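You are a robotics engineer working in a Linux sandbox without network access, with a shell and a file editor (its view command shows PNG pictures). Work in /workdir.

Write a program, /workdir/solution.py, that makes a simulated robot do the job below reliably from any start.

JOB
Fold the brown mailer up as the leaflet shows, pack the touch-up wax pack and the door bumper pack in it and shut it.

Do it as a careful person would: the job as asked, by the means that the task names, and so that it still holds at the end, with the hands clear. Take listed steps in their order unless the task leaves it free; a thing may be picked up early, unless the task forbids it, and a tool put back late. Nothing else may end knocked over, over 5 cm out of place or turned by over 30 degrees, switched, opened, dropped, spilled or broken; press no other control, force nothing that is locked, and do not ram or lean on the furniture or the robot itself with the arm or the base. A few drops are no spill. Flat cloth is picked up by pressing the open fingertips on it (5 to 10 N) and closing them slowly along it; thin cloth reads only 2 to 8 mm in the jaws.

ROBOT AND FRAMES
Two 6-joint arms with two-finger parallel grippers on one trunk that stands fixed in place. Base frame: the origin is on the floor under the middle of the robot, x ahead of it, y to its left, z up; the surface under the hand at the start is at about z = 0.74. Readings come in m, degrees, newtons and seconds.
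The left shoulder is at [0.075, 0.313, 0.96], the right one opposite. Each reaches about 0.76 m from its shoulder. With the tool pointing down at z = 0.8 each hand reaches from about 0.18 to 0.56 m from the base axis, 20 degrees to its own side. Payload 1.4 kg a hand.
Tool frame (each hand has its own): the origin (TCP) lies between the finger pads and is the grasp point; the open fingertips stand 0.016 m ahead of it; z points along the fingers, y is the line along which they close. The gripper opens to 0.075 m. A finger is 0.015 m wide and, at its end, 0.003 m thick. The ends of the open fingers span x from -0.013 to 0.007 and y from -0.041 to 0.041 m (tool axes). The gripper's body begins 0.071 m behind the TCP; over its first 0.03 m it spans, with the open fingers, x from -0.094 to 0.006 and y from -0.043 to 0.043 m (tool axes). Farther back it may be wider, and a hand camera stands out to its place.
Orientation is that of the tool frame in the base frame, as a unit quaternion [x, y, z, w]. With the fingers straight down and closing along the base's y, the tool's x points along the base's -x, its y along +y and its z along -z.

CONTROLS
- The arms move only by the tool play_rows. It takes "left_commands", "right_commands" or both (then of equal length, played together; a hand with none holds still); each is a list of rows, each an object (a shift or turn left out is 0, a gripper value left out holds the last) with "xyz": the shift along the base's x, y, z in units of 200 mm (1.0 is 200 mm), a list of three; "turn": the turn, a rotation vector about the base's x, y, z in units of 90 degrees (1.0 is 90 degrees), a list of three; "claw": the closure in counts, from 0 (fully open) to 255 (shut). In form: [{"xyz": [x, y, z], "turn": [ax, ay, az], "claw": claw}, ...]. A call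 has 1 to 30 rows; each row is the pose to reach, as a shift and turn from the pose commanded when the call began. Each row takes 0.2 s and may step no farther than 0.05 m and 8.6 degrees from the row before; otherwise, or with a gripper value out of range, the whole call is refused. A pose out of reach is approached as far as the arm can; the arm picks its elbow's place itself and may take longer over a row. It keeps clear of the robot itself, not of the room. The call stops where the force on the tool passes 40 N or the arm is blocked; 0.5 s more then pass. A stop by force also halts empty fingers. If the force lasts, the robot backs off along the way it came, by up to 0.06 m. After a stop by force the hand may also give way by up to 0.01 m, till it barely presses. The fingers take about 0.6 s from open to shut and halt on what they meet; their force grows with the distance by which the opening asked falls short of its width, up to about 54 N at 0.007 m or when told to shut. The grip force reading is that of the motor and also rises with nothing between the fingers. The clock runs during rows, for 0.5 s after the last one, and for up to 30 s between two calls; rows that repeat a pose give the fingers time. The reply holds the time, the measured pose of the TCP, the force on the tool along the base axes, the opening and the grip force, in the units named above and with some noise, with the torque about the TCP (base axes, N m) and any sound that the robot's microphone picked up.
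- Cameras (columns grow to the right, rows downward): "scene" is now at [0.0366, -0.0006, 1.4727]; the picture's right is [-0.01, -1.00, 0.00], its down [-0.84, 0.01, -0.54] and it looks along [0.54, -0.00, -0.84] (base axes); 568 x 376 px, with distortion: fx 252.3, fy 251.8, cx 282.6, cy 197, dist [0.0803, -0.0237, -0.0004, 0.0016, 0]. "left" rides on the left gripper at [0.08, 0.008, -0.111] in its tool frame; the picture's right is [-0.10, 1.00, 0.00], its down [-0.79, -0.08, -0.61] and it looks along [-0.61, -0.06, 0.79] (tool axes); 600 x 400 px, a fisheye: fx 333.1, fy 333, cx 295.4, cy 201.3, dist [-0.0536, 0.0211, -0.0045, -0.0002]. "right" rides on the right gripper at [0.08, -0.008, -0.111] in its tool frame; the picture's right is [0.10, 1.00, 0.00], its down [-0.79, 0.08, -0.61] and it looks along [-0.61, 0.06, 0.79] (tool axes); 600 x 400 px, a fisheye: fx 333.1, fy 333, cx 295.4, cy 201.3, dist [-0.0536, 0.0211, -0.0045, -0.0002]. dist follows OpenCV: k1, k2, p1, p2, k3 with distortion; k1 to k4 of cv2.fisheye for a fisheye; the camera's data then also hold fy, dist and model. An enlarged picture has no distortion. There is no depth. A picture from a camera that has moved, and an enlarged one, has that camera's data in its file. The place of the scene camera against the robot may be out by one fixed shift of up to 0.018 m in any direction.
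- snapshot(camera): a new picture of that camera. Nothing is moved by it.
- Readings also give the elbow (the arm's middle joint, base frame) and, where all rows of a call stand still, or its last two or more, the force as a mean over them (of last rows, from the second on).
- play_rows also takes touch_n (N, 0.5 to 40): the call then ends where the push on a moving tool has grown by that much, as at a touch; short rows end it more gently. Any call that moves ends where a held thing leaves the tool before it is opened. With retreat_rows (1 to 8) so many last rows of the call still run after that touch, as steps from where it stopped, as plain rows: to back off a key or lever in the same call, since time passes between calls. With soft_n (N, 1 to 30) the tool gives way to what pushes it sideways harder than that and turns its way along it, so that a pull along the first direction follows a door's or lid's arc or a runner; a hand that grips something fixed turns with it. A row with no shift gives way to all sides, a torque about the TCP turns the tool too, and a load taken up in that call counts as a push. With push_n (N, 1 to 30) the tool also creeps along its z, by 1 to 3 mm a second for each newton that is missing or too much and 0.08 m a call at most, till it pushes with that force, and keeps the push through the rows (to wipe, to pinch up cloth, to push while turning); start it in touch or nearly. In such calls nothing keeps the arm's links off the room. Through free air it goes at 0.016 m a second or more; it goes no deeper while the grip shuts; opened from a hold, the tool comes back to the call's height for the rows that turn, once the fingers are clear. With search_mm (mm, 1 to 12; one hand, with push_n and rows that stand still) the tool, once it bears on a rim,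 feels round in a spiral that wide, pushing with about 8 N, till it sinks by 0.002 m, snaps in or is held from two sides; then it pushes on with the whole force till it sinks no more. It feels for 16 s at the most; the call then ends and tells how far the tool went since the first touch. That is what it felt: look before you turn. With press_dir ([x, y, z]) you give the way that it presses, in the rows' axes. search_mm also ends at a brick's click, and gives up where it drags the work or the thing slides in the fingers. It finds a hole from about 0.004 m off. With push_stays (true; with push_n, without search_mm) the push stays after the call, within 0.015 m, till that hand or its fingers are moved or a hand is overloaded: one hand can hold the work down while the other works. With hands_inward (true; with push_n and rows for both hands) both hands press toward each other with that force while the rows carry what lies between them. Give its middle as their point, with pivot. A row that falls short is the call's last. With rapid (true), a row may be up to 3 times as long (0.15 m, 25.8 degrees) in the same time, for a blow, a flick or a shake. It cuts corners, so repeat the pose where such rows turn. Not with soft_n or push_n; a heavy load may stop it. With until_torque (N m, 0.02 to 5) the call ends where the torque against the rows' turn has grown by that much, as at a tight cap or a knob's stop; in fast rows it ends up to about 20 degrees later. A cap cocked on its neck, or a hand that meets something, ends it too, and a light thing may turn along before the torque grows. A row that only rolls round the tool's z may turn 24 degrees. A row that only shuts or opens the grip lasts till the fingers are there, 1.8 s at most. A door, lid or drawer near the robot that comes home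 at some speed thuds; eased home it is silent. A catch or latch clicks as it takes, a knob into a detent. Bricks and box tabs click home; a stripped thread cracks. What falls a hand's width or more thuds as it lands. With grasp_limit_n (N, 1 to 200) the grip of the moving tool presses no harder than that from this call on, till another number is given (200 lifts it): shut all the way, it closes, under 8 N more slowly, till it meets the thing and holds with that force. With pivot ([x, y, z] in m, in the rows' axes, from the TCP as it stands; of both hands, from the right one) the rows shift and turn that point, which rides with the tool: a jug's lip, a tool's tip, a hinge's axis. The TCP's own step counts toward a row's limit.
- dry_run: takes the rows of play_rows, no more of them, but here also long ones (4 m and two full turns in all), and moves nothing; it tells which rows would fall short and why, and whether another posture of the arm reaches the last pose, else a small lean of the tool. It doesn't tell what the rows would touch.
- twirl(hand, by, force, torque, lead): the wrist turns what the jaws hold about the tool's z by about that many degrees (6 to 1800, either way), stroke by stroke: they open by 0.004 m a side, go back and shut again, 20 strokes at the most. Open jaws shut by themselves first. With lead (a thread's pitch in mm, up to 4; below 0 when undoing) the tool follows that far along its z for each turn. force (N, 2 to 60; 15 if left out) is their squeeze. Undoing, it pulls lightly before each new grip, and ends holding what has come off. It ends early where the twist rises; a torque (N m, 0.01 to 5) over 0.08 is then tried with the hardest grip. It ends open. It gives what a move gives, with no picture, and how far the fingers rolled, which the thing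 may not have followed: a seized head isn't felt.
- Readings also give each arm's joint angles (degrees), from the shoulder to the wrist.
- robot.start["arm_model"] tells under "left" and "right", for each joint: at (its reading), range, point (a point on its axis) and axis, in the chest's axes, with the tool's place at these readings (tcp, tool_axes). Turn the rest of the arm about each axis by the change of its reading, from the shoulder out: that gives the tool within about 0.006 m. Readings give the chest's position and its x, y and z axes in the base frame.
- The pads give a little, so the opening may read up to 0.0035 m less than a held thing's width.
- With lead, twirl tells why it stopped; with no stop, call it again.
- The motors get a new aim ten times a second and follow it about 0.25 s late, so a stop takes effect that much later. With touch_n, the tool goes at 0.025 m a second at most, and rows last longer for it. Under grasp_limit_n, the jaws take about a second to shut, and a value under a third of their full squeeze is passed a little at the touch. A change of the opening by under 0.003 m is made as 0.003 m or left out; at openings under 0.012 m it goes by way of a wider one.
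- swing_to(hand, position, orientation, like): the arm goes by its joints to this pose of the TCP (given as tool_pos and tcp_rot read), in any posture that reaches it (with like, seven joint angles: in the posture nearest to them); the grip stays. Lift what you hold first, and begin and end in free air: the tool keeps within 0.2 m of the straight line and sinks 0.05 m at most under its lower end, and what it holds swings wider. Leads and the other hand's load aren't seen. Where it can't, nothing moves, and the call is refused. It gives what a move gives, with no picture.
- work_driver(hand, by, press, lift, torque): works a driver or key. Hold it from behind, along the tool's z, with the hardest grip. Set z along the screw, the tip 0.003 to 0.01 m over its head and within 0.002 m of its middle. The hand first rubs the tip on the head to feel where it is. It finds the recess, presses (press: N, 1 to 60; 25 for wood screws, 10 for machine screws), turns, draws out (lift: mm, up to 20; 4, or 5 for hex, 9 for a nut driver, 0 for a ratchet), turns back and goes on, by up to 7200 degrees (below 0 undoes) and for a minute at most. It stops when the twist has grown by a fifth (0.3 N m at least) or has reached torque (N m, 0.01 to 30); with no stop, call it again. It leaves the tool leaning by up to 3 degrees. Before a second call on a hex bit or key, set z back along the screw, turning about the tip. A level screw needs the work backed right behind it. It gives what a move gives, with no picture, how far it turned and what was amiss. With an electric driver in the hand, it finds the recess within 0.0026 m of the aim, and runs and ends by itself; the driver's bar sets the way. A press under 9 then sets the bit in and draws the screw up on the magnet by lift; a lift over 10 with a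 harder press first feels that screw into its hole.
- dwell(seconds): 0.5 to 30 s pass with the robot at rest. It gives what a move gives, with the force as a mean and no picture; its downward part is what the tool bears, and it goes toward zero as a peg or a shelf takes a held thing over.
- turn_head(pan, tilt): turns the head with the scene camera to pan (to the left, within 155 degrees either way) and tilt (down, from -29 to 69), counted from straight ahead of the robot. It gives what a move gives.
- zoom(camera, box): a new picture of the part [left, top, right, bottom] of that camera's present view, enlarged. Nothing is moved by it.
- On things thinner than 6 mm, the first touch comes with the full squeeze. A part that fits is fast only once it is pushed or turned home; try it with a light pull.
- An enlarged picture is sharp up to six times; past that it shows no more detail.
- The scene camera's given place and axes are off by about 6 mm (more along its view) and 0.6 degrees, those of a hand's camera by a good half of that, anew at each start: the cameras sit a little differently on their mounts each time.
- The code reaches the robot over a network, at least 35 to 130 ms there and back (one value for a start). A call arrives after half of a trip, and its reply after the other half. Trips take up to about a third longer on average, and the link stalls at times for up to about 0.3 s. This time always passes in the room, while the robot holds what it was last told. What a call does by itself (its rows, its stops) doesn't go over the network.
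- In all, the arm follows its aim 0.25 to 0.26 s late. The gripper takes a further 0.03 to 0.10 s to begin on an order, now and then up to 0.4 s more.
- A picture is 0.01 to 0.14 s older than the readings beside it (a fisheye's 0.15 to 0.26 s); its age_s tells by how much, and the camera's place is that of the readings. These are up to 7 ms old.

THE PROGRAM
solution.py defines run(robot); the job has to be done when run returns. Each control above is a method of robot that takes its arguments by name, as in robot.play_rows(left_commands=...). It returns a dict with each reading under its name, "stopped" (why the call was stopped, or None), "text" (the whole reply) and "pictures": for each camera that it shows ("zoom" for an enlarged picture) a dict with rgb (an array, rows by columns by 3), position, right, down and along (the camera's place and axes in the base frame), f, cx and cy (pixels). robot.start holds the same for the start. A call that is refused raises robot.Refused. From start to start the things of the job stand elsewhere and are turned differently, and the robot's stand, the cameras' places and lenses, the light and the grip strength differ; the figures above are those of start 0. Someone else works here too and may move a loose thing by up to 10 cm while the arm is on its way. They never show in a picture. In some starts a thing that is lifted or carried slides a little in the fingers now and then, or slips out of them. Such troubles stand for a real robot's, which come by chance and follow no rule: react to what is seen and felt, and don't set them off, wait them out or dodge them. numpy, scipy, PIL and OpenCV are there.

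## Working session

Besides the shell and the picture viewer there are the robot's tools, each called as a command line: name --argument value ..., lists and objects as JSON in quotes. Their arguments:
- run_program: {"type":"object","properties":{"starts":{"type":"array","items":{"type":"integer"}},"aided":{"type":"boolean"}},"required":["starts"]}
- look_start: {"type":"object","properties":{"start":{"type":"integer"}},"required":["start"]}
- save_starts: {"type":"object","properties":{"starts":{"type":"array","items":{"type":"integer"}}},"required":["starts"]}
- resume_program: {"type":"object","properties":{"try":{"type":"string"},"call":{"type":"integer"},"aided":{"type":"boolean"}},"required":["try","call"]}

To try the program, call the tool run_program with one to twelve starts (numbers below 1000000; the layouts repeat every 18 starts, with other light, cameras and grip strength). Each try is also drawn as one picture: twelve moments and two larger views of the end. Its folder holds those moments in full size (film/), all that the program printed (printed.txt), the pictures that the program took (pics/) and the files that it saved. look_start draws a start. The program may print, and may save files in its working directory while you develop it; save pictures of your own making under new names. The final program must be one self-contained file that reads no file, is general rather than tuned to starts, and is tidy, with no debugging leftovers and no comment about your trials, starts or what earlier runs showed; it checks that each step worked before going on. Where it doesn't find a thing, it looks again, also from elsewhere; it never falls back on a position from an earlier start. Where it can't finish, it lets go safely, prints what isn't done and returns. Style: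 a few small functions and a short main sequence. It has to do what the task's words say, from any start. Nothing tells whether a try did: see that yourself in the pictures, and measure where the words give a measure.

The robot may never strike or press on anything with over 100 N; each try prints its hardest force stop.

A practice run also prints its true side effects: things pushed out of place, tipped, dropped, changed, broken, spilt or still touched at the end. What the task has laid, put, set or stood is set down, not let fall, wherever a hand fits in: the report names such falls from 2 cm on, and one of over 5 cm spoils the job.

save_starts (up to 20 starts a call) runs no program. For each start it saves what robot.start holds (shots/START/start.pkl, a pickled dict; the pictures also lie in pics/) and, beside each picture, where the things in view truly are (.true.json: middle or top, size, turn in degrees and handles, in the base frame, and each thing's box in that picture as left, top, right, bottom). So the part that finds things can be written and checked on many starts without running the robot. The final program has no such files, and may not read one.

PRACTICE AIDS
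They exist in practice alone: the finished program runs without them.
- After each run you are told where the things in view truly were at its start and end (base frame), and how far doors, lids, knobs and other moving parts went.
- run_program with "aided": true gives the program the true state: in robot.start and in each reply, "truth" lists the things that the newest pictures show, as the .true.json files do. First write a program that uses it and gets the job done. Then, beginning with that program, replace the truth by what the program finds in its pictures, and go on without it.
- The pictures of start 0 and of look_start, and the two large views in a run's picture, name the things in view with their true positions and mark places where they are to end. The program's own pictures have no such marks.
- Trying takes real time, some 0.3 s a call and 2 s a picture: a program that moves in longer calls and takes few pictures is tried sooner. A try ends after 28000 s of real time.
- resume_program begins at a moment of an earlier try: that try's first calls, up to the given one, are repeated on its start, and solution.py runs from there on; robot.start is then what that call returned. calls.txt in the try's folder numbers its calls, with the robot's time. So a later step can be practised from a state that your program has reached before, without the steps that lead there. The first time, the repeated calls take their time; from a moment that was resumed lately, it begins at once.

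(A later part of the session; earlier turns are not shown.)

```bash
cd /workdir; cat src/e_steps.py src/f_fold.py
```

```text
# ---------------------------------------------------------------- moving and holding the mailer

def on_table(shape, point):
    return spin(0, 0, shape["yaw"]) @ point + (shape["x"], shape["y"], TABLE)


def sliding_spots(rig, target):
    """A spot on the card for each hand: far apart, and in easy reach before and after the slide."""
    def strain(arm, spot):
        places = [on_table(shape, spot) for shape in (rig.shape, target)]
        return max(max(0, 280 - x, np.hypot(x - 75, arm.sign * y - 305) - 500, -arm.sign * y) for x, y, _ in places)
    spots = [(0, 195), (0, 125), (30, 125)] + [(-88, 118), (88, 118), (185, 108)] * (rig.shape.get("back wall", 0) < 10)
    pairs = [(np.array([*a, CARD]), np.array([b[0], -b[1], CARD])) for a in spots for b in spots]
    best = max(pairs, key=lambda pair: np.linalg.norm(pair[0] - pair[1]) - 5 * sum(map(strain, rig.arms, pair)))
    return dict(zip(rig.arms, best))


def slide(rig, **target):
    """Presses a fingertip on either side of the mailer and slides it to the target x, y and yaw."""
    start, target = rig.shape, {**rig.shape, **target}
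    stages = [{name: start[name] + part * (target[name] - start[name]) for name in ("x", "y", "yaw")}
              for part in np.linspace(0, 1, 7)]
    routes = {}
    for arm, spot in sliding_spots(rig, target).items():
        tips, axes = [on_table(stage, spot) for stage in stages], posture(arm, 15, 0, -10)
        pulls = 4 * unit(np.gradient(tips, axis=0)) + (0, 0, -8)
        routes[arm] = [Goal(tips[0] + (0, 0, rise), axes, jaws=0) for rise in (70, 10)]
        routes[arm] += [Goal(tip, axes, pull) for tip, pull in zip(tips[:1] + tips, [np.array([0, 0, -8]), *pulls])]
    rig.move({arm: route[:1] for arm, route in routes.items()})
    rig.move({arm: route[1:] for arm, route in routes.items()}, 7)
    rig.shape = target
    let_go(rig, *rig.arms)
    park(rig)


def let_go(rig, *arms, lift=90):
    """Eases the fingertips' push off where they stand, opens them if they pinch, and draws them back."""
    def route(arm):
        tip, axes, jaws = arm.true_pose()[0], arm.goal.axes, 30 * (arm.width > 1)
        return [Goal(tip, axes, -5 * UP), *[Goal(tip + 2 * UP, axes, jaws=jaws)] * 3, Goal(tip - lift * axes[:, 2], axes)]
    rig.move({arm: route(arm) for arm in arms}, 12)


def hold(rig, arm, spot, axes, force=(0, 0, -20)):
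    """Presses the card to the table with a fingertip."""
    rig.move({arm: [rig.goal((*spot, 110), axes)]})
    rig.move({arm: [rig.goal((*spot, 12), axes), *(rig.goal((*spot, CARD), axes, push) for push in (0 * UP, -8 * UP, force))]}, 10)


def on_flap(rig, name, angle, reach, along, behind=0):
    """In the mailer's frame: the point so far from a flap's crease, along it and behind it, with the flap at an angle."""
    _, hinge, outward, _ = PANELS[name]
    axes, origin = panel_frames({**rig.shape, name: angle, "x": 0, "y": 0, "yaw": 0})[name]
    return origin + axes @ (hinge + reach * outward + along * abs(outward[[1, 0, 2]]) - behind * UP) - TABLE * UP


def pad_goal(rig, point, axes, toward, force=(0, 0, 0), jaws=40):
    """A goal that puts one finger's end at a point, with the other finger toward the given side of it."""
    return rig.goal(point + axes[:, 1] * np.sign(axes[:, 1] @ toward) * jaws / 2, axes, force, abs(jaws))


def pry(rig, arm, name, width, along, axes, force, rise):
    """Lifts a flat flap's edge by the friction of a finger's pad till it stays ajar, then gets the pad under it."""
    inward, edge = -PANELS[name].outward, on_flap(rig, name, 0, width, along, CARD / 2)

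    def pad(point, push=(0, 0, 0)):
        return pad_goal(rig, point, axes, inward, push)

    def missed():
        return (arm.true_pose()[0] - arm.goal.tip) @ spin(0, 0, rig.shape["yaw"])

    def landing(push):
        return [pad(edge - 9 * inward + 10 * UP), pad(edge - 9 * inward, -2.5 * UP), pad(edge, push * inward - 2.5 * UP)]

    def lifted(angle):
        radial, rising = cos(angle) * inward - sin(angle) * UP, sin(angle) * inward + cos(angle) * UP
        return pad(edge + width * (inward - radial) + give * radial, force * (radial + min(0.5, angle / 30) * rising))
    rig.move({arm: [pad(edge - 12 * inward + 70 * UP)]})
    rig.move({arm: [pad(edge - 12 * inward + 12 * UP), pad(edge - 12 * inward - 4 * UP, -4 * UP)]}, 6)
    edge[2] += missed()[2] - 4
    log('pry', name, 'table', edge[2], missed())
    rig.move({arm: landing(force)}, 6)
    start, give = rig.place_of(arm), missed() @ inward
    log('  miss', missed())
    for arc in (3, 10, 20), (28,), (36,), (44,), (52,):
        rig.move({arm: [*map(lifted, arc)]}, 4)
        log('  ', arc[-1], rig.place_of(arm) - start)
        if rig.place_of(arm)[2] - start[2] > rise:
            break
    rig.call("dwell", seconds=4); show(rig, arm, 'pry')
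    rig.move({arm: [pad(edge - 10 * inward + 20 * UP), *landing(2)]}, 6)
    show(rig, arm, 'bite')


def push_goal(rig, name, angle, reach, along, behind, axes, force, jaws=0):
    """A goal that pushes a flap shut: with the closed fingers, or with the pad of the trailing one if they are open."""
    point, beyond = (on_flap(rig, name, angle, reach, along, depth) for depth in (behind, behind - 1))
    return pad_goal(rig, point, axes, -PANELS[name].outward, force * (beyond - point), jaws)


def rim_goal(rig, name, angle, width, along, axes, force, overlap=16):
    """A goal that pushes a flap shut with the pad of one open finger, which reaches so far past the flap's edge."""
    edge, face, beyond = (on_flap(rig, name, angle, width - back, along, depth) for back, depth in ((0, 1.5), (overlap, 1.5), (0, 0.5)))
    point = edge + overlap * axes[:, 2] if axes[:, 2] @ (beyond - edge) < 0 else face
    point[2] = max(point[2], 4)
    return pad_goal(rig, point, axes, -PANELS[name].outward, force * (beyond - edge), 26)


def push_along(rig, arm, route, force, most):
    """Follows goals whose forces are of unit size, pushing as hard as it takes; the holding hand braces against it."""
    holder, held = rig.other(arm), rig.other(arm).goal
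    for goal in route:
        for _ in range(3):
            brace = held._replace(force=held.force - 0.6 * force * goal.force * (1, 1, 0))
            rig.move({arm: [goal._replace(force=force * goal.force)], holder: [brace]}, 8)
            lag, spare = (goal.tip - arm.true_pose()[0]) @ goal.force, most - force
            force = np.clip(force + lag / 4 + most / 20, 0, most)
            show(rig, arm, 'f%.1f' % force)
            if lag < 5 or spare < 0.5:
                break
    return held


def overbend(rig, arm, route, force, most):
    """Follows a route that folds a flap well past square, waits for the crease to take a set, and eases back."""
    held = push_along(rig, arm, route, force, most)
    rig.call("dwell", seconds=8); peek(rig, 'bent', (0, 0, 50), 220)
    back = [goal._replace(force=0 * UP) for goal in route[-2:len(route) // 3:-1]]
    rig.move({arm: back, rig.other(arm): [held]}, 10)


def draw_back(rig, arm, distance=80):
    """Draws the fingers back along their length."""
    rig.move({arm: [arm.goal._replace(tip=arm.goal.tip - distance * arm.goal.axes[:, 2], force=0 * UP)]}, 15)


def enter(rig, arm, goal, distance=80):
    """Brings the fingers to a goal along their length."""
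    rig.move({arm: [goal._replace(tip=goal.tip - distance * goal.axes[:, 2], force=0 * UP)]})
    rig.move({arm: [goal]}, 12)


def hold_floor(rig, arm):
    hold(rig, arm, (-20, arm.sign * 33), posture(arm, 14, 8), -18 * UP)


def wall_grip(rig, arm, height, press=0, jaws=0):
    """A goal with the fingers on either side of a side wall."""
    return rig.goal((0, arm.sign * 90, height), posture(arm, 0, 33), press * np.array([0.2, 0, -1]), jaws)


def hold_wall(rig, arm):
    enter(rig, arm, wall_grip(rig, arm, 30, jaws=35))
    rig.move({arm: [wall_grip(rig, arm, 30, press) for press in (0, 0, 0, 0, 0, 16)]}, 8, grasp_limit_n=40)


def hold_side_flap(rig, arm, u):
    hold(rig, arm, (u, arm.sign * 138), posture(arm, 39, -4), -18 * UP)


# ---------------------------------------------------------------- folding the box

def lift_lid(rig):
    """Takes the flat lid by its right wing and lifts it till the back wall stays ajar."""
    left, right, wing = *rig.arms, "right lid wing"

    def grip(angle, jaws=0, force=0):
        rig.shape["back wall"] = angle
        axes = spin(0, -angle, 0) @ posture(right, 38, 15 - 0.55 * angle)
        return rig.goal(on_flap(rig, wing, 52, 24, 172), axes, force * np.array([-sin(angle), 0, cos(angle)]), jaws)
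    hold(rig, left, (175, 55), posture(left, 10, 15), (0, -2, -17))
    pry(rig, right, wing, 53.4, 190, posture(right, 10, 20), 7, 23)
    arc = [push_goal(rig, wing, angle, reach, along, CARD / 2, posture(right, lean, 18), 2.5, 40)
           for angle, reach, along, lean in ((5, 45, 190, 10), (20, 45, 190, 10), (35, 42, 188, 14), (50, 36, 182, 24))]
    rig.move({right: [*arc, grip(0, 12), *[grip(0)] * 4]}, 6, grasp_limit_n=15); show(rig, right, 'pinch'); peek(rig, 'pinch', (90, -60, 50), 170)
    let_go(rig, left)
    hold(rig, left, (-35, 62), posture(left, 38, roll=90), -13 * UP)
    rig.move({right: [grip(angle, 0, 2) for angle in range(12, 97, 12)]}, 8)
    rig.call("dwell", seconds=5); show(rig, right, 'lifted'); peek(rig, 'lifted', (90, -60, 50), 170)
    rig.move({right: [grip(80), grip(65), grip(58), grip(58, 30)]}, 8, grasp_limit_n=200)
    draw_back(rig, right)
    let_go(rig, left)


def bend_back_wall(rig):
    """Gets behind the lid and pushes the back wall over."""
    left, right, ajar = *rig.arms, rig.shape["back wall"]

    def behind(angle, gap, lean, v=-52, force=1):
        return push_goal(rig, "back wall", angle, 102, v, gap, posture(right, lean, 4), force)
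    hold_side_flap(rig, left, -15)
    beside = behind(ajar, 55, 55, -175, 0)
    rig.move({right: [beside._replace(tip=beside.tip + (0, -20, 60)), beside]})
    rig.move({right: [behind(ajar, 55, 55, force=0)]}, 15); show(rig, right, 'under'); peek(rig, 'under', (90, -60, 50), 170)
    route = [behind(*stage) for stage in ((52, 28, 55), (70, 15, 55), (90, 7, 52), (110, 4, 45), (125, 3, 40), (135, 3, 35), (144, 3, 30))
             if stage[0] > ajar]
    overbend(rig, right, route, 1, 3)
    rig.move({right: [behind(70, 20, 55, force=0)]}, 10)
    draw_back(rig, right)
    let_go(rig, left)


def crack_front_wall(rig):
    """Holds the front wall flat and tips the rest up by the left wing, till the crease between them stays ajar."""
    left, right, wing = *rig.arms, "left lid wing"
    crease, back = on_flap(rig, "front wall", 0, 0, 0), rig.shape["back wall"]

    def grip(tilt, jaws=0, force=0):
        rig.shape["back wall"] = back - 0.36 * tilt
        tipped, arm = spin(0, -tilt, 0), on_flap(rig, wing, 0, 26, 182) - crease
        axes = tipped @ spin(0, 90 - rig.shape["back wall"], 0) @ posture(left, 48, roll=90)
        return rig.goal(crease + tipped @ arm, axes, force * tipped @ unit(np.cross(arm, (0, 1, 0))), jaws)
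    hold(rig, right, (-90, -25), posture(right, 44, 0, 30, 115), -15 * UP)
    enter(rig, left, grip(0, 55))
    rig.move({left: [grip(0)] * 5}, grasp_limit_n=15); show(rig, left, 'pinch'); peek(rig, 'pinch', (0, 0, 80), 220)
    rig.move({left: [grip(tilt, 0, 1.5) for tilt in range(10, 51, 10)]}, 8)
    rig.call("dwell", seconds=6); show(rig, left, 'tipped'); peek(rig, 'tipped', (0, 0, 80), 220)
    rig.move({left: [grip(38), grip(27)]}, 8)
    let_go(rig, right)
    draw_back(rig, right, 60); peek(rig, 'free', (0, 0, 80), 220)
    rig.move({left: [grip(15), grip(0), grip(0, 40)]}, 8, grasp_limit_n=200)
    draw_back(rig, left)


def bend_front_wall(rig):
    left, right, ajar = *rig.arms, rig.shape["front wall"]

    def behind(angle, force=1):
        return rim_goal(rig, "front wall", angle, 62.4, 20, posture(right, -33 + angle / 12, 37, -90), force)
    hold(rig, left, (22, 64), posture(left, 45, 0, 3, 92), -22 * UP)
    under = behind(ajar - 4, 0)
    rig.move({right: [under._replace(tip=under.tip + (-12, 0, 80))]})
    rig.move({right: [under._replace(tip=under.tip + (-12, 0, 0)), under]}, 10)
    overbend(rig, right, [behind(angle) for angle in range(35, 146, 11) if angle > ajar], 2, 8)
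    draw_back(rig, right)
    let_go(rig, left)


def fold_ears(rig, arm):
    """Folds the ears on an arm's side in, while the other arm holds the side flap across from them."""
    hold_side_flap(rig, rig.other(arm), -8)
    for end, along, axes in ("back", 72, posture(arm, 52, 0, 25, 130)), ("front", -71, posture(arm, 47, roll=90)):
        ear = f"{arm.side} {end} ear"
        if rig.shape.get(ear, 0) < 76:
            route = [push_goal(rig, ear, angle, 42, along, 4, axes, 1)
                     for angle in np.r_[np.linspace(rig.shape.get(ear, 0) - 20, 70, 5), 90, 110, 130, 146]]
            enter(rig, arm, route[0]._replace(force=0 * UP), 60)
            overbend(rig, arm, route[1:], 0.5, 3)
            draw_back(rig, arm)
    let_go(rig, rig.other(arm))


def side_panels(arm):
    return [f"{arm.side} {part}" for part in ("outer wall", "wall top", "inner wall")]


def raise_side(rig, arm):
    """Pries the end of a side flap up and lifts it till the outer wall stays half up."""
    outer, top, inner = side_panels(arm)

    def rim(raised, curled, lean):
        rig.shape.update({outer: raised, top: curled / 2})
        return rim_goal(rig, inner, curled / 2, 60.6, 0, posture(arm, lean, 10), 1)
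    (hold_floor if arm is rig.right else hold_wall)(rig, rig.other(arm))
    pry(rig, arm, top, 67.4, 0, posture(arm, 10, 10), 5, 38); peek(rig, 'pried', (0, arm.sign * 120, 30), 170)
    overbend(rig, arm, [rim(*stage) for stage in ((3, 22, 20), (15, 28, 30), (30, 33, 30), (45, 37, 30), (60, 40, 30), (75, 42, 30))], 1, 4)
    draw_back(rig, arm)
    let_go(rig, rig.other(arm))


def press_ears(rig, arm):
    """Presses both ears on an arm's side down by their top edges, which stands the front and back walls upright."""
    def on_ears(rise, force, **walls):
        rig.shape.update(walls)
        ears = [(f"{arm.side} {end} ear", along) for end, along in (("front", -108.5), ("back", 108.5))]
        front, back = (on_flap(rig, ear, rig.shape[ear], 40, along) for ear, along in ears)
        slant = np.degrees(np.arctan2(back[1] - front[1], back[0] - front[0]))
        tip = (front + back) / 2 + (0, -8 * arm.sign, rise)
        return rig.goal(tip, spin(0, 0, np.clip(slant, -5, 5)) @ posture(arm, 25, 0, 0, -90), -force * UP, back[0] - front[0] - 3)
    rig.move({arm: [on_ears(70, 0)]})
    rig.move({arm: [on_ears(12, 0), on_ears(0, 3)]}, 8)
    rig.move({arm: [on_ears(0, 12, **{"front wall": 90, "back wall": 90})]}, 4)


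def click_tabs(rig, arm, squeeze):
    """Pinches the double wall lightly and slides down it, which drags the tabs into their slots."""
    jaws = arm.goal.jaws
    for _ in range(3):
        show(rig, arm, 'pinch %.1f g%.1f' % (jaws, arm.squeeze))
        if abs(arm.squeeze - squeeze) > 2:
            jaws += (arm.squeeze - squeeze) / 9
            rig.move({arm: [arm.goal._replace(jaws=jaws)] * 4})
    for press in range(10, 23, 2):
        if not rig.clicks and rig.place_of(arm)[2] > 10:
            rig.move({arm: [wall_grip(rig, arm, rig.place_of(arm)[2], press, None)] * 3}, 8); show(rig, arm, 'slide %d' % press)


def roll_side(rig, arm):
    """Rolls the inner wall over with one finger while the other backs the outer wall."""
    outer, top, inner = side_panels(arm)
    holder, raised, curled = rig.other(arm), rig.shape[outer], rig.shape.get(top, 0) + rig.shape.get(inner, 0)

    def behind(raised, curled, lean, jaws=60, reach=41, gap=3.5, force=1):
        rig.shape.update({outer: raised, top: curled / 2})
        return push_goal(rig, inner, curled / 2, reach, 0, gap, posture(arm, lean, 33), force, -jaws)
    (hold_floor if arm is rig.right else hold_wall)(rig, holder)
    enter(rig, arm, behind(raised, curled, 35, gap=18, force=0), 60)
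    stages = (55, 35, 35), (70, 45, 32), (82, 56, 29), (88, 70, 26), (89, 86, 23)
    push_along(rig, arm, [behind(*stage) for stage in stages if stage[0] > raised], 1.5, 6); peek(rig, 'level', (0, arm.sign * 40, 60), 150)
    if arm is rig.right:
        let_go(rig, holder)
        press_ears(rig, holder); peek(rig, 'ears', (0, arm.sign * 40, 60), 150)
    route = [behind(90, curled, lean, jaws, 38, 2, 3) for curled, lean, jaws in ((100, 20, 52), (120, 10, 46), (140, 0, 37))]
    rig.move({arm: [goal._replace(force=goal.force * UP) for goal in route]}, 4, grasp_limit_n=200)
    rig.clicks = 0
    for squeeze in 11, 11, 9, 13:
        rig.move({arm: [behind(90, 156, -11, 32, 36, 2, 0)]}, 4); show(rig, arm, 'leaning g%.0f' % arm.squeeze); peek(rig, '', (0, arm.sign * 40, 60), 150)
        rig.move({arm: [behind(90, 170, -6, 17, 35, 2, 0), *[wall_grip(rig, arm, 32, 0, 7.5)] * 4]}, 2); show(rig, arm, 'upright g%.0f' % arm.squeeze); peek(rig, '', (0, arm.sign * 40, 60), 150)
        if arm.width < 11.5:
            click_tabs(rig, arm, squeeze); peek(rig, '', (0, arm.sign * 40, 60), 150)
        let_go(rig, arm, lift=10)
        if rig.clicks:
            break
    draw_back(rig, arm, 100)
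    let_go(rig, holder)
```

```bash
cd /workdir; cat src/g_pack.py src/h_shut.py src/dev.py xc.py x.py; cat l.sh v.py
```

```text
# ---------------------------------------------------------------- the packs

Pack = namedtuple("Pack", "name length width green")
Place = namedtuple("Place", "middle yaw")
PACKS = Pack("touch-up wax pack", 110, 45, True), Pack("door bumper pack", 85, 52, False)
PACK_HEIGHT = 18.0


def fit_pack(pack, cells, eye, level):
    """The place at which a pack lying on that level casts the outline of these cells, and the misfit."""
    ways = np.array([(cos(angle), sin(angle)) for angle in range(0, 360, 10)])
    extents, fits = (cells @ ways.T).max(0), []
    middle = np.array([*(cells.max(0) + cells.min(0)) / 2, TABLE + level + PACK_HEIGHT / 2])
    box = (np.mgrid[:2, :2, :2].reshape(3, 8).T - 0.5) * (pack.length, pack.width, PACK_HEIGHT)
    for yaw in range(0, 180, 2):
        rays = middle + box @ spin(0, 0, yaw).T - eye
        outline = (eye + rays * (middle[2] - eye[2]) / rays[:, 2:])[:, :2]
        shift, misfit = np.linalg.lstsq(ways, extents - (outline @ ways.T).max(0), rcond=None)[:2]
        fits.append((np.sqrt(misfit[0] / len(ways)), Place(middle + (*shift, 0), yaw)))
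    return min(fits, key=lambda fit: fit[0])


def pack_in(view, pack, level=0):
    """Where a picture shows the pack, known by its colour and size; None if it doesn't."""
    colours, shown = top_view(view, level + PACK_HEIGHT / 2)
    red, green, blue = np.moveaxis(colours, -1, 0)
    tinted = shown & (np.maximum(green, blue) - red > 0.2) & ((green > blue) == pack.green)
    count, blobs = cv2.connectedComponents(cv2.dilate(np.uint8(tinted), np.ones((5, 5))))
    patches = [np.argwhere(tinted & (blobs == blob)) * TABLE_CELL + TABLE_CORNER for blob in range(1, count)]
    fits = [fit_pack(pack, cells, view.camera.origin, level) for cells in patches if len(cells) > 60]
    log('  pack_in', pack.name, [(fit[0], fit[1].middle, fit[1].yaw) for fit in fits])
    return min((fit for fit in fits if fit[0] < 6), key=lambda fit: fit[0], default=(0, None))[1]


def hand_view(rig, arm):
    view = View(rig.call("snapshot", camera=arm.side)["pictures"][arm.side])
    tip, axes = arm.true_pose()
    view.camera = Camera(tip + axes @ arm.mount.origin, axes @ arm.mount.axes)
    return view


def find_pack(rig, pack):
    """Looks for a pack on either half of the table, then with the hands' cameras."""
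    for sign in 1, -1:
        place = pack_in(scene_view(rig, [(x, sign * y, TABLE) for x in (270, 700) for y in (-60, 540)], 0), pack)
        if place:
            return place
    for arm in rig.arms:
        for x in 330, 460:
            rig.move({arm: [Goal(np.array([x, arm.sign * 380, 900.0]), DOWN, jaws=OPEN)]})
            place = pack_in(hand_view(rig, arm), pack)
            if place:
                return place
        park(rig, arm)
    raise Trouble(f"the {pack.name} is not to be seen")


def grasp_axes(arm, place):
    """Tool axes that close across a pack, tilted along it no more than the reach asks for; and that tilt."""
    for tilt in range(0, 45, 5):
        for roll in sorted((-arm.sign * place.yaw + turns * 180 for turns in (-1, 0, 1)), key=lambda roll: abs(roll - 25))[:2]:
            axes = posture(arm, roll=roll)
            axes = axes @ spin(0, tilt * np.sign(axes[:, 0] @ (place.middle - arm.pivots[1])), 0)
            if arm.reaches(place.middle, axes):
                return axes, axes.T @ posture(arm, roll=roll)
    raise Trouble("a pack lies out of reach")


def pick_pack(rig, arm, pack, place):
    """Takes a pack across its width; returns its axes in the hand."""
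    for _ in range(4):
        axes, grip = grasp_axes(arm, place)
        rig.move({arm: [Goal(place.middle - 75 * axes[:, 2], axes, jaws=OPEN)]})
        expected, place = place, pack_in(hand_view(rig, arm), pack)
        if not place:
            raise Trouble(f"the {pack.name} is no longer there")
        if np.linalg.norm(place.middle - expected.middle) < 25 and abs(sin(place.yaw - expected.yaw)) < 0.3:
            break
    axes, grip = grasp_axes(arm, place)
    rig.move({arm: [Goal(place.middle + rise * UP, axes, -push * UP) for rise, push in ((30, 0), (0, 0), (-13, 3))]}, 8)
    show(rig, arm, 'table')
    rig.move({arm: [Goal(arm.goal.tip * (1, 1, 0) + (arm.true_pose()[0][2] + 6) * UP, axes)] * 3}, 8)
    rig.move({arm: [arm.goal._replace(jaws=0)] * 6}, grasp_limit_n=12); show(rig, arm, 'closed')
    rig.move({arm: [arm.goal._replace(tip=arm.goal.tip + 25 * UP)]}, 10); show(rig, arm, 'lifted')
    check_held(arm, pack)
    return grip


def check_held(arm, pack):
    if abs(arm.width - pack.width + 1) > 6:
        raise Trouble(f"the {pack.name} is not in the fingers")


def release_pack(rig, arm, pack):
    rig.move({arm: [arm.goal._replace(force=0 * UP, jaws=pack.width + 8)] * 4}, grasp_limit_n=200)


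def put_in_box(rig, arm, pack, level):
    """Lowers the pack between the lid and the front wall onto that level."""
    def inside(u, v, height, pitch, press=0, jaws=None):
        return rig.goal((u, arm.sign * v, height), posture(arm, 0, pitch, 0, 90), -press * UP, jaws)
    rig.move({arm: [inside(-5, 260, 60, 16), inside(-5, 200, 100, 16), inside(-5, 8, 100, 16)]}, 20); show(rig, arm, 'over')
    check_held(arm, pack); peek(rig, 'over', (0, 0, 60), 170)
    rig.move({arm: [inside(0, 8, 62, 15), inside(6, 8, level + 28, 12), inside(9, 8, level + 12, 10), inside(9, 8, level + 9, 10, 2)]}, 6)
    show(rig, arm, 'down'); peek(rig, 'down', (0, 0, 60), 170)
    release_pack(rig, arm, pack); show(rig, arm, 'open')
    rig.move({arm: [inside(5, 8, level + 35, 12), inside(-3, 8, 100, 16)]}, 8)
    rig.move({arm: [inside(-10, 200, 150, 16)]})


def pack_one(rig, pack, level):
    place = find_pack(rig, pack)
    arm = rig.left if place.middle[1] > rig.shape["y"] else rig.right
    pick_pack(rig, arm, pack, place)
    put_in_box(rig, arm, pack, level)


# ---------------------------------------------------------------- shutting the box

def carry_box(rig, **target):
    """Pinches the front wall and slides the box to the target x, y and yaw."""
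    def grip(jaws=0):
        return rig.goal(on_flap(rig, "front wall", 90, 42, -22), posture(rig.right, 38, 0, 0, 90), jaws=jaws)
    start, route = rig.shape, []
    enter(rig, rig.right, grip(32))
    rig.move({rig.right: [grip()] * 6}, grasp_limit_n=30)
    for part in np.linspace(0, 1, 5):
        rig.shape = {**start, **{name: start[name] + part * (target[name] - start[name]) for name in target}}
        route.append(grip())
    rig.move({rig.right: route}, 8)
    let_go(rig, rig.right)


def tuck_grip(rig, arm, angle=0, press=0, jaws=0):
    """A goal with the fingers on either side of the tuck flap, bent to an angle."""
    axes = spin(0, -angle, 0) @ posture(arm, 42, 0, 0, 90)
    return rig.goal(on_flap(rig, "tuck flap", angle, 30, arm.sign * 24), axes, press * np.array([0.15 * sin(angle), 0, -1]), jaws)


def hold_tuck(rig, arm):
    enter(rig, arm, tuck_grip(rig, arm, jaws=45))
    rig.move({arm: [tuck_grip(rig, arm)] * 6}, grasp_limit_n=30)
    rig.move({arm: [tuck_grip(rig, arm, 0, 7)]}, 8); show(rig, arm, 'tuck held')


def fold_wing(rig, arm):
    wing, holder = f"{arm.side} lid wing", rig.other(arm)
    hold_tuck(rig, holder)
    route = [push_goal(rig, wing, angle, 42, 185, 4, posture(arm, 55, 0, 10, 110), 1)
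             for angle in np.r_[np.linspace(rig.shape.get(wing, 0) - 20, 70, 5), 90, 110, 130, 145]]
    enter(rig, arm, route[0]._replace(force=0 * UP), 60)
    overbend(rig, arm, route[1:], 0.5, 4)
    draw_back(rig, arm)
    let_go(rig, holder)


def fold_tuck(rig, arm):
    hold_tuck(rig, arm)
    rig.move({arm: [tuck_grip(rig, arm, angle, 6) for angle in np.linspace(13, 80, 6)]}, 8); show(rig, arm, 'twisted')
    rig.call("dwell", seconds=8); peek(rig, 'twisted', (30, 0, 120), 200)
    rig.move({arm: [tuck_grip(rig, arm, angle, press) for angle, press in ((62, 3), (48, 0))]}, 8)
    let_go(rig, arm)


def corner_goal(rig, point, toward, pitch, jaws, lid, along, across):
    """A goal that puts one open finger of the right hand at a point and pushes along the lid and across it."""
    axes = spin(0, -pitch, 0) @ posture(rig.right, 42 - pitch / 2, 0, 0, 90)
    force = spin(0, -lid, 0) @ (-across, 0, -along)
    return pad_goal(rig, point + spin(0, -pitch, 0) @ (0, 0, 3.5), axes, (toward, 0, 0), force, jaws)


def astride(rig, lid, tuck, along=0, across=0, gap=0):
    """A goal with one fingertip on the tuck flap and the other on the lid."""
    rig.shape["lid"] = lid
    front, rear = on_flap(rig, "tuck flap", tuck, 37, 0, 2.5 + gap), on_flap(rig, "lid", lid, 74, 0, 2.5)
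    pitch = max(6, np.degrees(np.arctan2(*(rear - front)[[2, 0]])) - 5)
    return corner_goal(rig, front, 1, pitch, min(64, np.linalg.norm(rear - front)), lid, along, across)


def on_lid(rig, lid, pitch, jaws, along, across):
    return corner_goal(rig, on_flap(rig, "lid", lid, 74, 0, 2.5), -1, pitch, jaws, lid, along, across)


def shut_lid(rig):
    """Takes the corner of lid and tuck flap between the fingers and steers it in, while the other hand backs the box."""
    def steer(goals, lead):
        rig.move({right: [goal._replace(tip=goal.tip + lead) for goal in goals],
                  left: [backing._replace(force=-0.5 * goal.force * (1, 1, 0)) for goal in goals]}, 12)
        show(rig, right, 'steer'); peek(rig, '', (0, 0, 90), 190)
        return np.clip(lead + 0.7 * (goals[-1].tip - right.true_pose()[0]), -15, 15)
    left, right = rig.arms
    lid, rest = rig.shape["lid"], rig.shape["tuck flap"]
    backing = rig.goal((63, 2, 46), posture(left, 58, 0, -26, 10))
    rig.move({left: [backing._replace(tip=backing.tip + (-20, 150, 90))]})
    rig.move({left: [backing._replace(tip=backing.tip + (9, 0, 0)), backing]}, 12)
    enter(rig, right, astride(rig, lid, rest, gap=6), 50)
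    stages = (max(lid, 20), rest + 3, 0.5, 0.4), (38, rest + 10, 1.2, 0.5), (46, rest + 22, 2.4, 0.2), (48, 92, 4.6, -0.2)
    lead = steer([astride(rig, *stage) for stage in stages], np.zeros(3))
    for stage in (50, 105, 5, 0.4), (53, 111, 5, 1), (59, 112, 5, 1.2), (65, 111, 5, 1.4), (71, 109, 4.5, 1.6):
        lead = steer([astride(rig, *stage)], lead)
    for stage in (74, 28, 48, 3, 2.4), (77, 14, 54, 0, 3), (84, 10, 56, 0, 3), (92, 10, 56, 0, 7):
        lead = 0.6 * lead
        steer([on_lid(rig, *stage)], lead)
    rig.call("dwell", seconds=10)
    rig.move({right: [Goal(right.true_pose()[0] + rise * UP, right.goal.axes) for rise in (3, 60)]}, 8)
    draw_back(rig, left)


# ================================================================ DEV
import pickle, base64, traceback, time
SHORT={'front wall':'F','back wall':'B','left front ear':'lfe','right front ear':'rfe','left back ear':'lbe','right back ear':'rbe','left outer wall':'lo','left wall top':'lt','left inner wall':'li','right outer wall':'ro','right wall top':'rt','right inner wall':'ri','lid':'L','left lid wing':'lw','right lid wing':'rw','tuck flap':'T'}
FINE=()
LOG=open('log.txt','w'); REC=[]; PICS=[]
def fmt(x,n=0):
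    if isinstance(x,(np.ndarray,list,tuple)): return ' '.join(fmt(v,n) for v in x)
    if isinstance(x,(float,np.floating)): return '%.*f'%(n,x)
    return str(x)
def log(*a,n=1): print(*[fmt(x,n) for x in a],file=LOG,flush=True)
_call=Rig.call
def call(rig,name,**k):
    r=_call(rig,name,**k); rig.n=getattr(rig,'n',0)+1
    extra=[l for l in r['text'].split('\n') if l.strip() and not l.startswith(('left_','right_','time','chest','head','taken')) and 'joints allow' not in l and 'its own' not in l]
    if r['stopped'] or extra: log(rig.n,name,r['stopped'],str(extra)[-260:])
    if r.get('truth') and r.get('pictures'): rig.truth={t['name']:t for t in r['truth']}
    if name in('play_rows','dwell'):
        rig.last={k:v for k,v in r.items() if k not in('text','truth','pictures')}
        REC.append(dict(n=rig.n,r=rig.last,arms={a.side:dict(q=a.joints,aim=a.aim,drift=a.drift,fr=a.friction,cmd=tuple(a.command)[:2],goal=tuple(a.goal)) for a in rig.arms if a.side+'_commands' in k}))
    return r
Rig.call=call
def true_shape(rig):
    T=getattr(rig,'truth',{}); m=T.get('brown mailer'); s={k:T['brown mailer '+k]['now'] for k in SHORT if 'brown mailer '+k in T}
    if m: s.update(x=m['centre'][0]*1e3,y=m['centre'][1]*1e3,yaw=(m['yaw']+270)%360-180,tilt=m['tilt'],z=m['centre'][2]*1e3)
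    def slope(*names):
        for n in names:
            t=T.get('brown mailer '+n)
            if t and m:
                a=np.array(t['axis'])*(1 if n.startswith('left') else -1)*(-1 if 'front' in n else 1); u=spin(0,0,s['yaw'])@(-1 if 'front' in n else 1,0,0)
                return float(np.degrees(np.arctan2(a[2],a@u)))
    for k,names in ('back wall',('left back ear','right back ear')),('front wall',('left front ear','right front ear')):
        if k not in s and slope(*names) is not None: s[k]=slope(*names)
    w=slope('left lid wing','right lid wing')
    if 'lid' not in s and w is not None and 'back wall' in s: s['lid']=(w-s['back wall']+90)%360-90
    return s
def tlog(rig,tag=''):
    s=true_shape(rig)
    log(rig.n,tag,'TRUE',[s.get(k,'?') for k in('x','y','yaw')],'tilt %s z %s'%(s['tilt'],s['z']) if s.get('tilt') or s.get('z',0)>742.5 else '',' '.join(('%s=%.1f' if v in FINE else '%s=%.0f')%(v,s[k]) for k,v in SHORT.items() if abs(s.get(k,0))>=1),n=0)
def peek(rig,tag='',at=(0,0,30),half=130):
    c=rig.goal(np.array(at,float),DOWN).tip
    v=scene_view(rig,[c+(0,half,0),c-(0,half,0)],0); tlog(rig,tag); PICS.append((rig.n,tag,dict(rig.shape),true_shape(rig),tuple(v.camera))); return v
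def show(rig,arm,tag=''):
    Y=spin(0,0,rig.shape['yaw']); t,R=arm.true_pose()
    log(rig.n,tag,arm.side[0],'tip',fmt(rig.place_of(arm),1),'err',fmt((t-arm.goal.tip)@Y,1),'rot',fmt(turn_between(arm.goal.axes,R)@Y,1),'F',fmt(np.array(rig.last[arm.side+'_force'])@Y),'w',fmt(arm.width,1))
def follow(rig):
    """take the mailer's pose from the truth, as a change since calibration"""
    s=true_shape(rig); a,b=rig.anchor; d=b['yaw']-a['yaw']; p=spin(0,0,d)@[s['x']-a['x'],s['y']-a['y'],0]
    rig.shape.update(x=b['x']+p[0],y=b['y']+p[1],yaw=s['yaw']+d)
def save(rig,name):
    d={k:v for k,v in rig.__dict__.items() if k!='robot'}
    o=rig.overview; d['overview']=({k:v for k,v in o.picture.items() if k!='rgb'},o.colours.shape,tuple(o.camera))
    d['arms']=[{**a.__dict__,'mount':tuple(a.mount),'goal':tuple(a.goal),'command':tuple(a.command)} for a in rig.arms]; del d['left'],d['right']
    pickle.dump(d,open('ck_%s.pkl'%name,'wb')); log('CHECKPOINT',name,'call',rig.n)
def load(robot,blob):
    d=pickle.loads(base64.b64decode(blob)); rig=Rig.__new__(Rig); rig.clicks=0; rig.__dict__.update(d); rig.robot=robot; arms=[]
    for s in d['arms']:
        a=Arm.__new__(Arm); a.__dict__.update(s); a.goal=Goal(*s['goal']); a.command=Goal(*s['command']); a.mount=Camera(*s.get('mount',(0,0))); arms.append(a)
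    rig.arms=rig.left,rig.right=tuple(arms); p,sh,cam=d['overview']
    rig.overview=View({**p,'rgb':np.zeros(sh,np.uint8)}); rig.overview.camera=Camera(*cam); return rig
def run(robot):
    rig=load(robot,CHECKPOINT) if CHECKPOINT else Rig(robot)
    try: experiment(rig)
    except Exception: log(traceback.format_exc()[-700:])
    pickle.dump((REC,PICS),open('rec.pkl','wb'))
def start(rig):
    t=time.process_time(); support,trust,fit,shots,mounts=calibrate(rig)
    log('support',support,'trust',np.sort(trust)[:6],'scene',fit.values,fit.support.mean(),'cpu',time.process_time()-t,n=2)
    peek(rig,'cal',(60,0,0),300); log('shape',list(rig.shape.values())); rig.anchor=(true_shape(rig),dict(rig.shape))
    pickle.dump([(a.side,q,v.picture) for a,q,v in shots],open('shots.pkl','wb')); save(rig,'cal')
def go(rig,arm,tag,*goals,pace=6,at=None,half=110):
    rig.move({arm:list(goals)},pace); show(rig,arm,tag)
    if at is not None: peek(rig,tag,at,half)
def hpeek(rig,arm,tag='',box=(150,130,450,330)):
    rig.call('zoom',camera=arm.side,box=list(box)); tlog(rig,tag)
def tsurvey(rig,tag):
    """truth-based survey; keeps the picture and the truth for offline work"""
    park(rig); T={}
    for at in (70,0,130),(-30,110,30),(-30,-110,30):
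        c=rig.goal(np.array(at,float),DOWN).tip; scene_view(rig,[c+(0,110,0),c-(0,110,0)],0); T.update(rig.truth)
    v=scene_view(rig,[on_table(rig.shape,p) for p in ((-125,235,0),(-125,-235,0),(100,0,235))]); rig.truth={**T,**rig.truth}
    before=dict(rig.shape); s=true_shape(rig); follow(rig); rig.shape.update({k:s[k] for k in SHORT if k in s}); tlog(rig,tag)
    pickle.dump(dict(tag=tag,picture=v.picture,camera=tuple(v.camera),before=before,shape=dict(rig.shape),truth=rig.truth),open('sv_%03d_%s.pkl'%(rig.n,tag),'wb')); save(rig,tag)
def step(rig,tag,f,*a,**k):
    f(rig,*a,**k); tsurvey(rig,tag)
def on_lid(rig,arm,lid,pitch,jaws,along,across):
    axes=spin(0,-pitch,0)@posture(arm,42-pitch/2,0,0,90)
    return pad_goal(rig,on_flap(rig,"lid",lid,74,0,2.5)+spin(0,-pitch,0)@(0,0,3.5),axes,(-1,0,0),spin(0,-lid,0)@(-across,0,-along),jaws)
def experiment(rig):
    left,right=rig.arms; lead=np.array([-6,3,0.])
    for st in (73,28,47,3,2.2),(76,14,54,0,3),(84,10,56,0,3),(92,10,56,0,7):
        g=on_lid(rig,right,*st)
        rig.move({right:[g._replace(tip=g.tip+lead)],left:[left.goal._replace(force=0*UP)]},8); show(rig,right,str(st)); peek(rig,'',(0,0,60),160)
        lead=lead/2
    rig.call('dwell',seconds=10); peek(rig,'',(0,0,60),160)
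    tip=right.true_pose()[0]
    rig.move({right:[right.goal._replace(tip=tip+h*UP,force=0*UP) for h in (3,60)]},8); peek(rig,'off',(0,0,60),160)
    draw_back(rig,left); tsurvey(rig,'shut')
    rig.call('dwell',seconds=30); peek(rig,'end',(0,0,40),140)
#!/bin/bash
cd /workdir; r=$(ls -d runs/* | sort -t/ -k2 -n | tail -1); sed 's/ rot [^F]*F/ F/' $r/log.txt | sed "s/ lo=90 lt=[78]. li=10. ro=90 rt=[78]. ri=10.//" | cut -c1-170
import glob,sys,json,tools,os
r=sorted(glob.glob('runs/*'))[-1]; fs=sorted(glob.glob(r+'/pics/*.png'),key=lambda f:int(os.path.basename(f).split('_')[0]))
fs=[f for f in fs if not(f.endswith('zoom.png') and json.load(open(f[:-3]+'json'))['f']>float(os.environ.get('F',1150)))]
fs=eval('fs[%s]'%(sys.argv[3] if len(sys.argv)>3 else ':')); print(len(fs)); tools.sheet(fs,'tmp/a.png',int(sys.argv[1]),int(sys.argv[2]))
```

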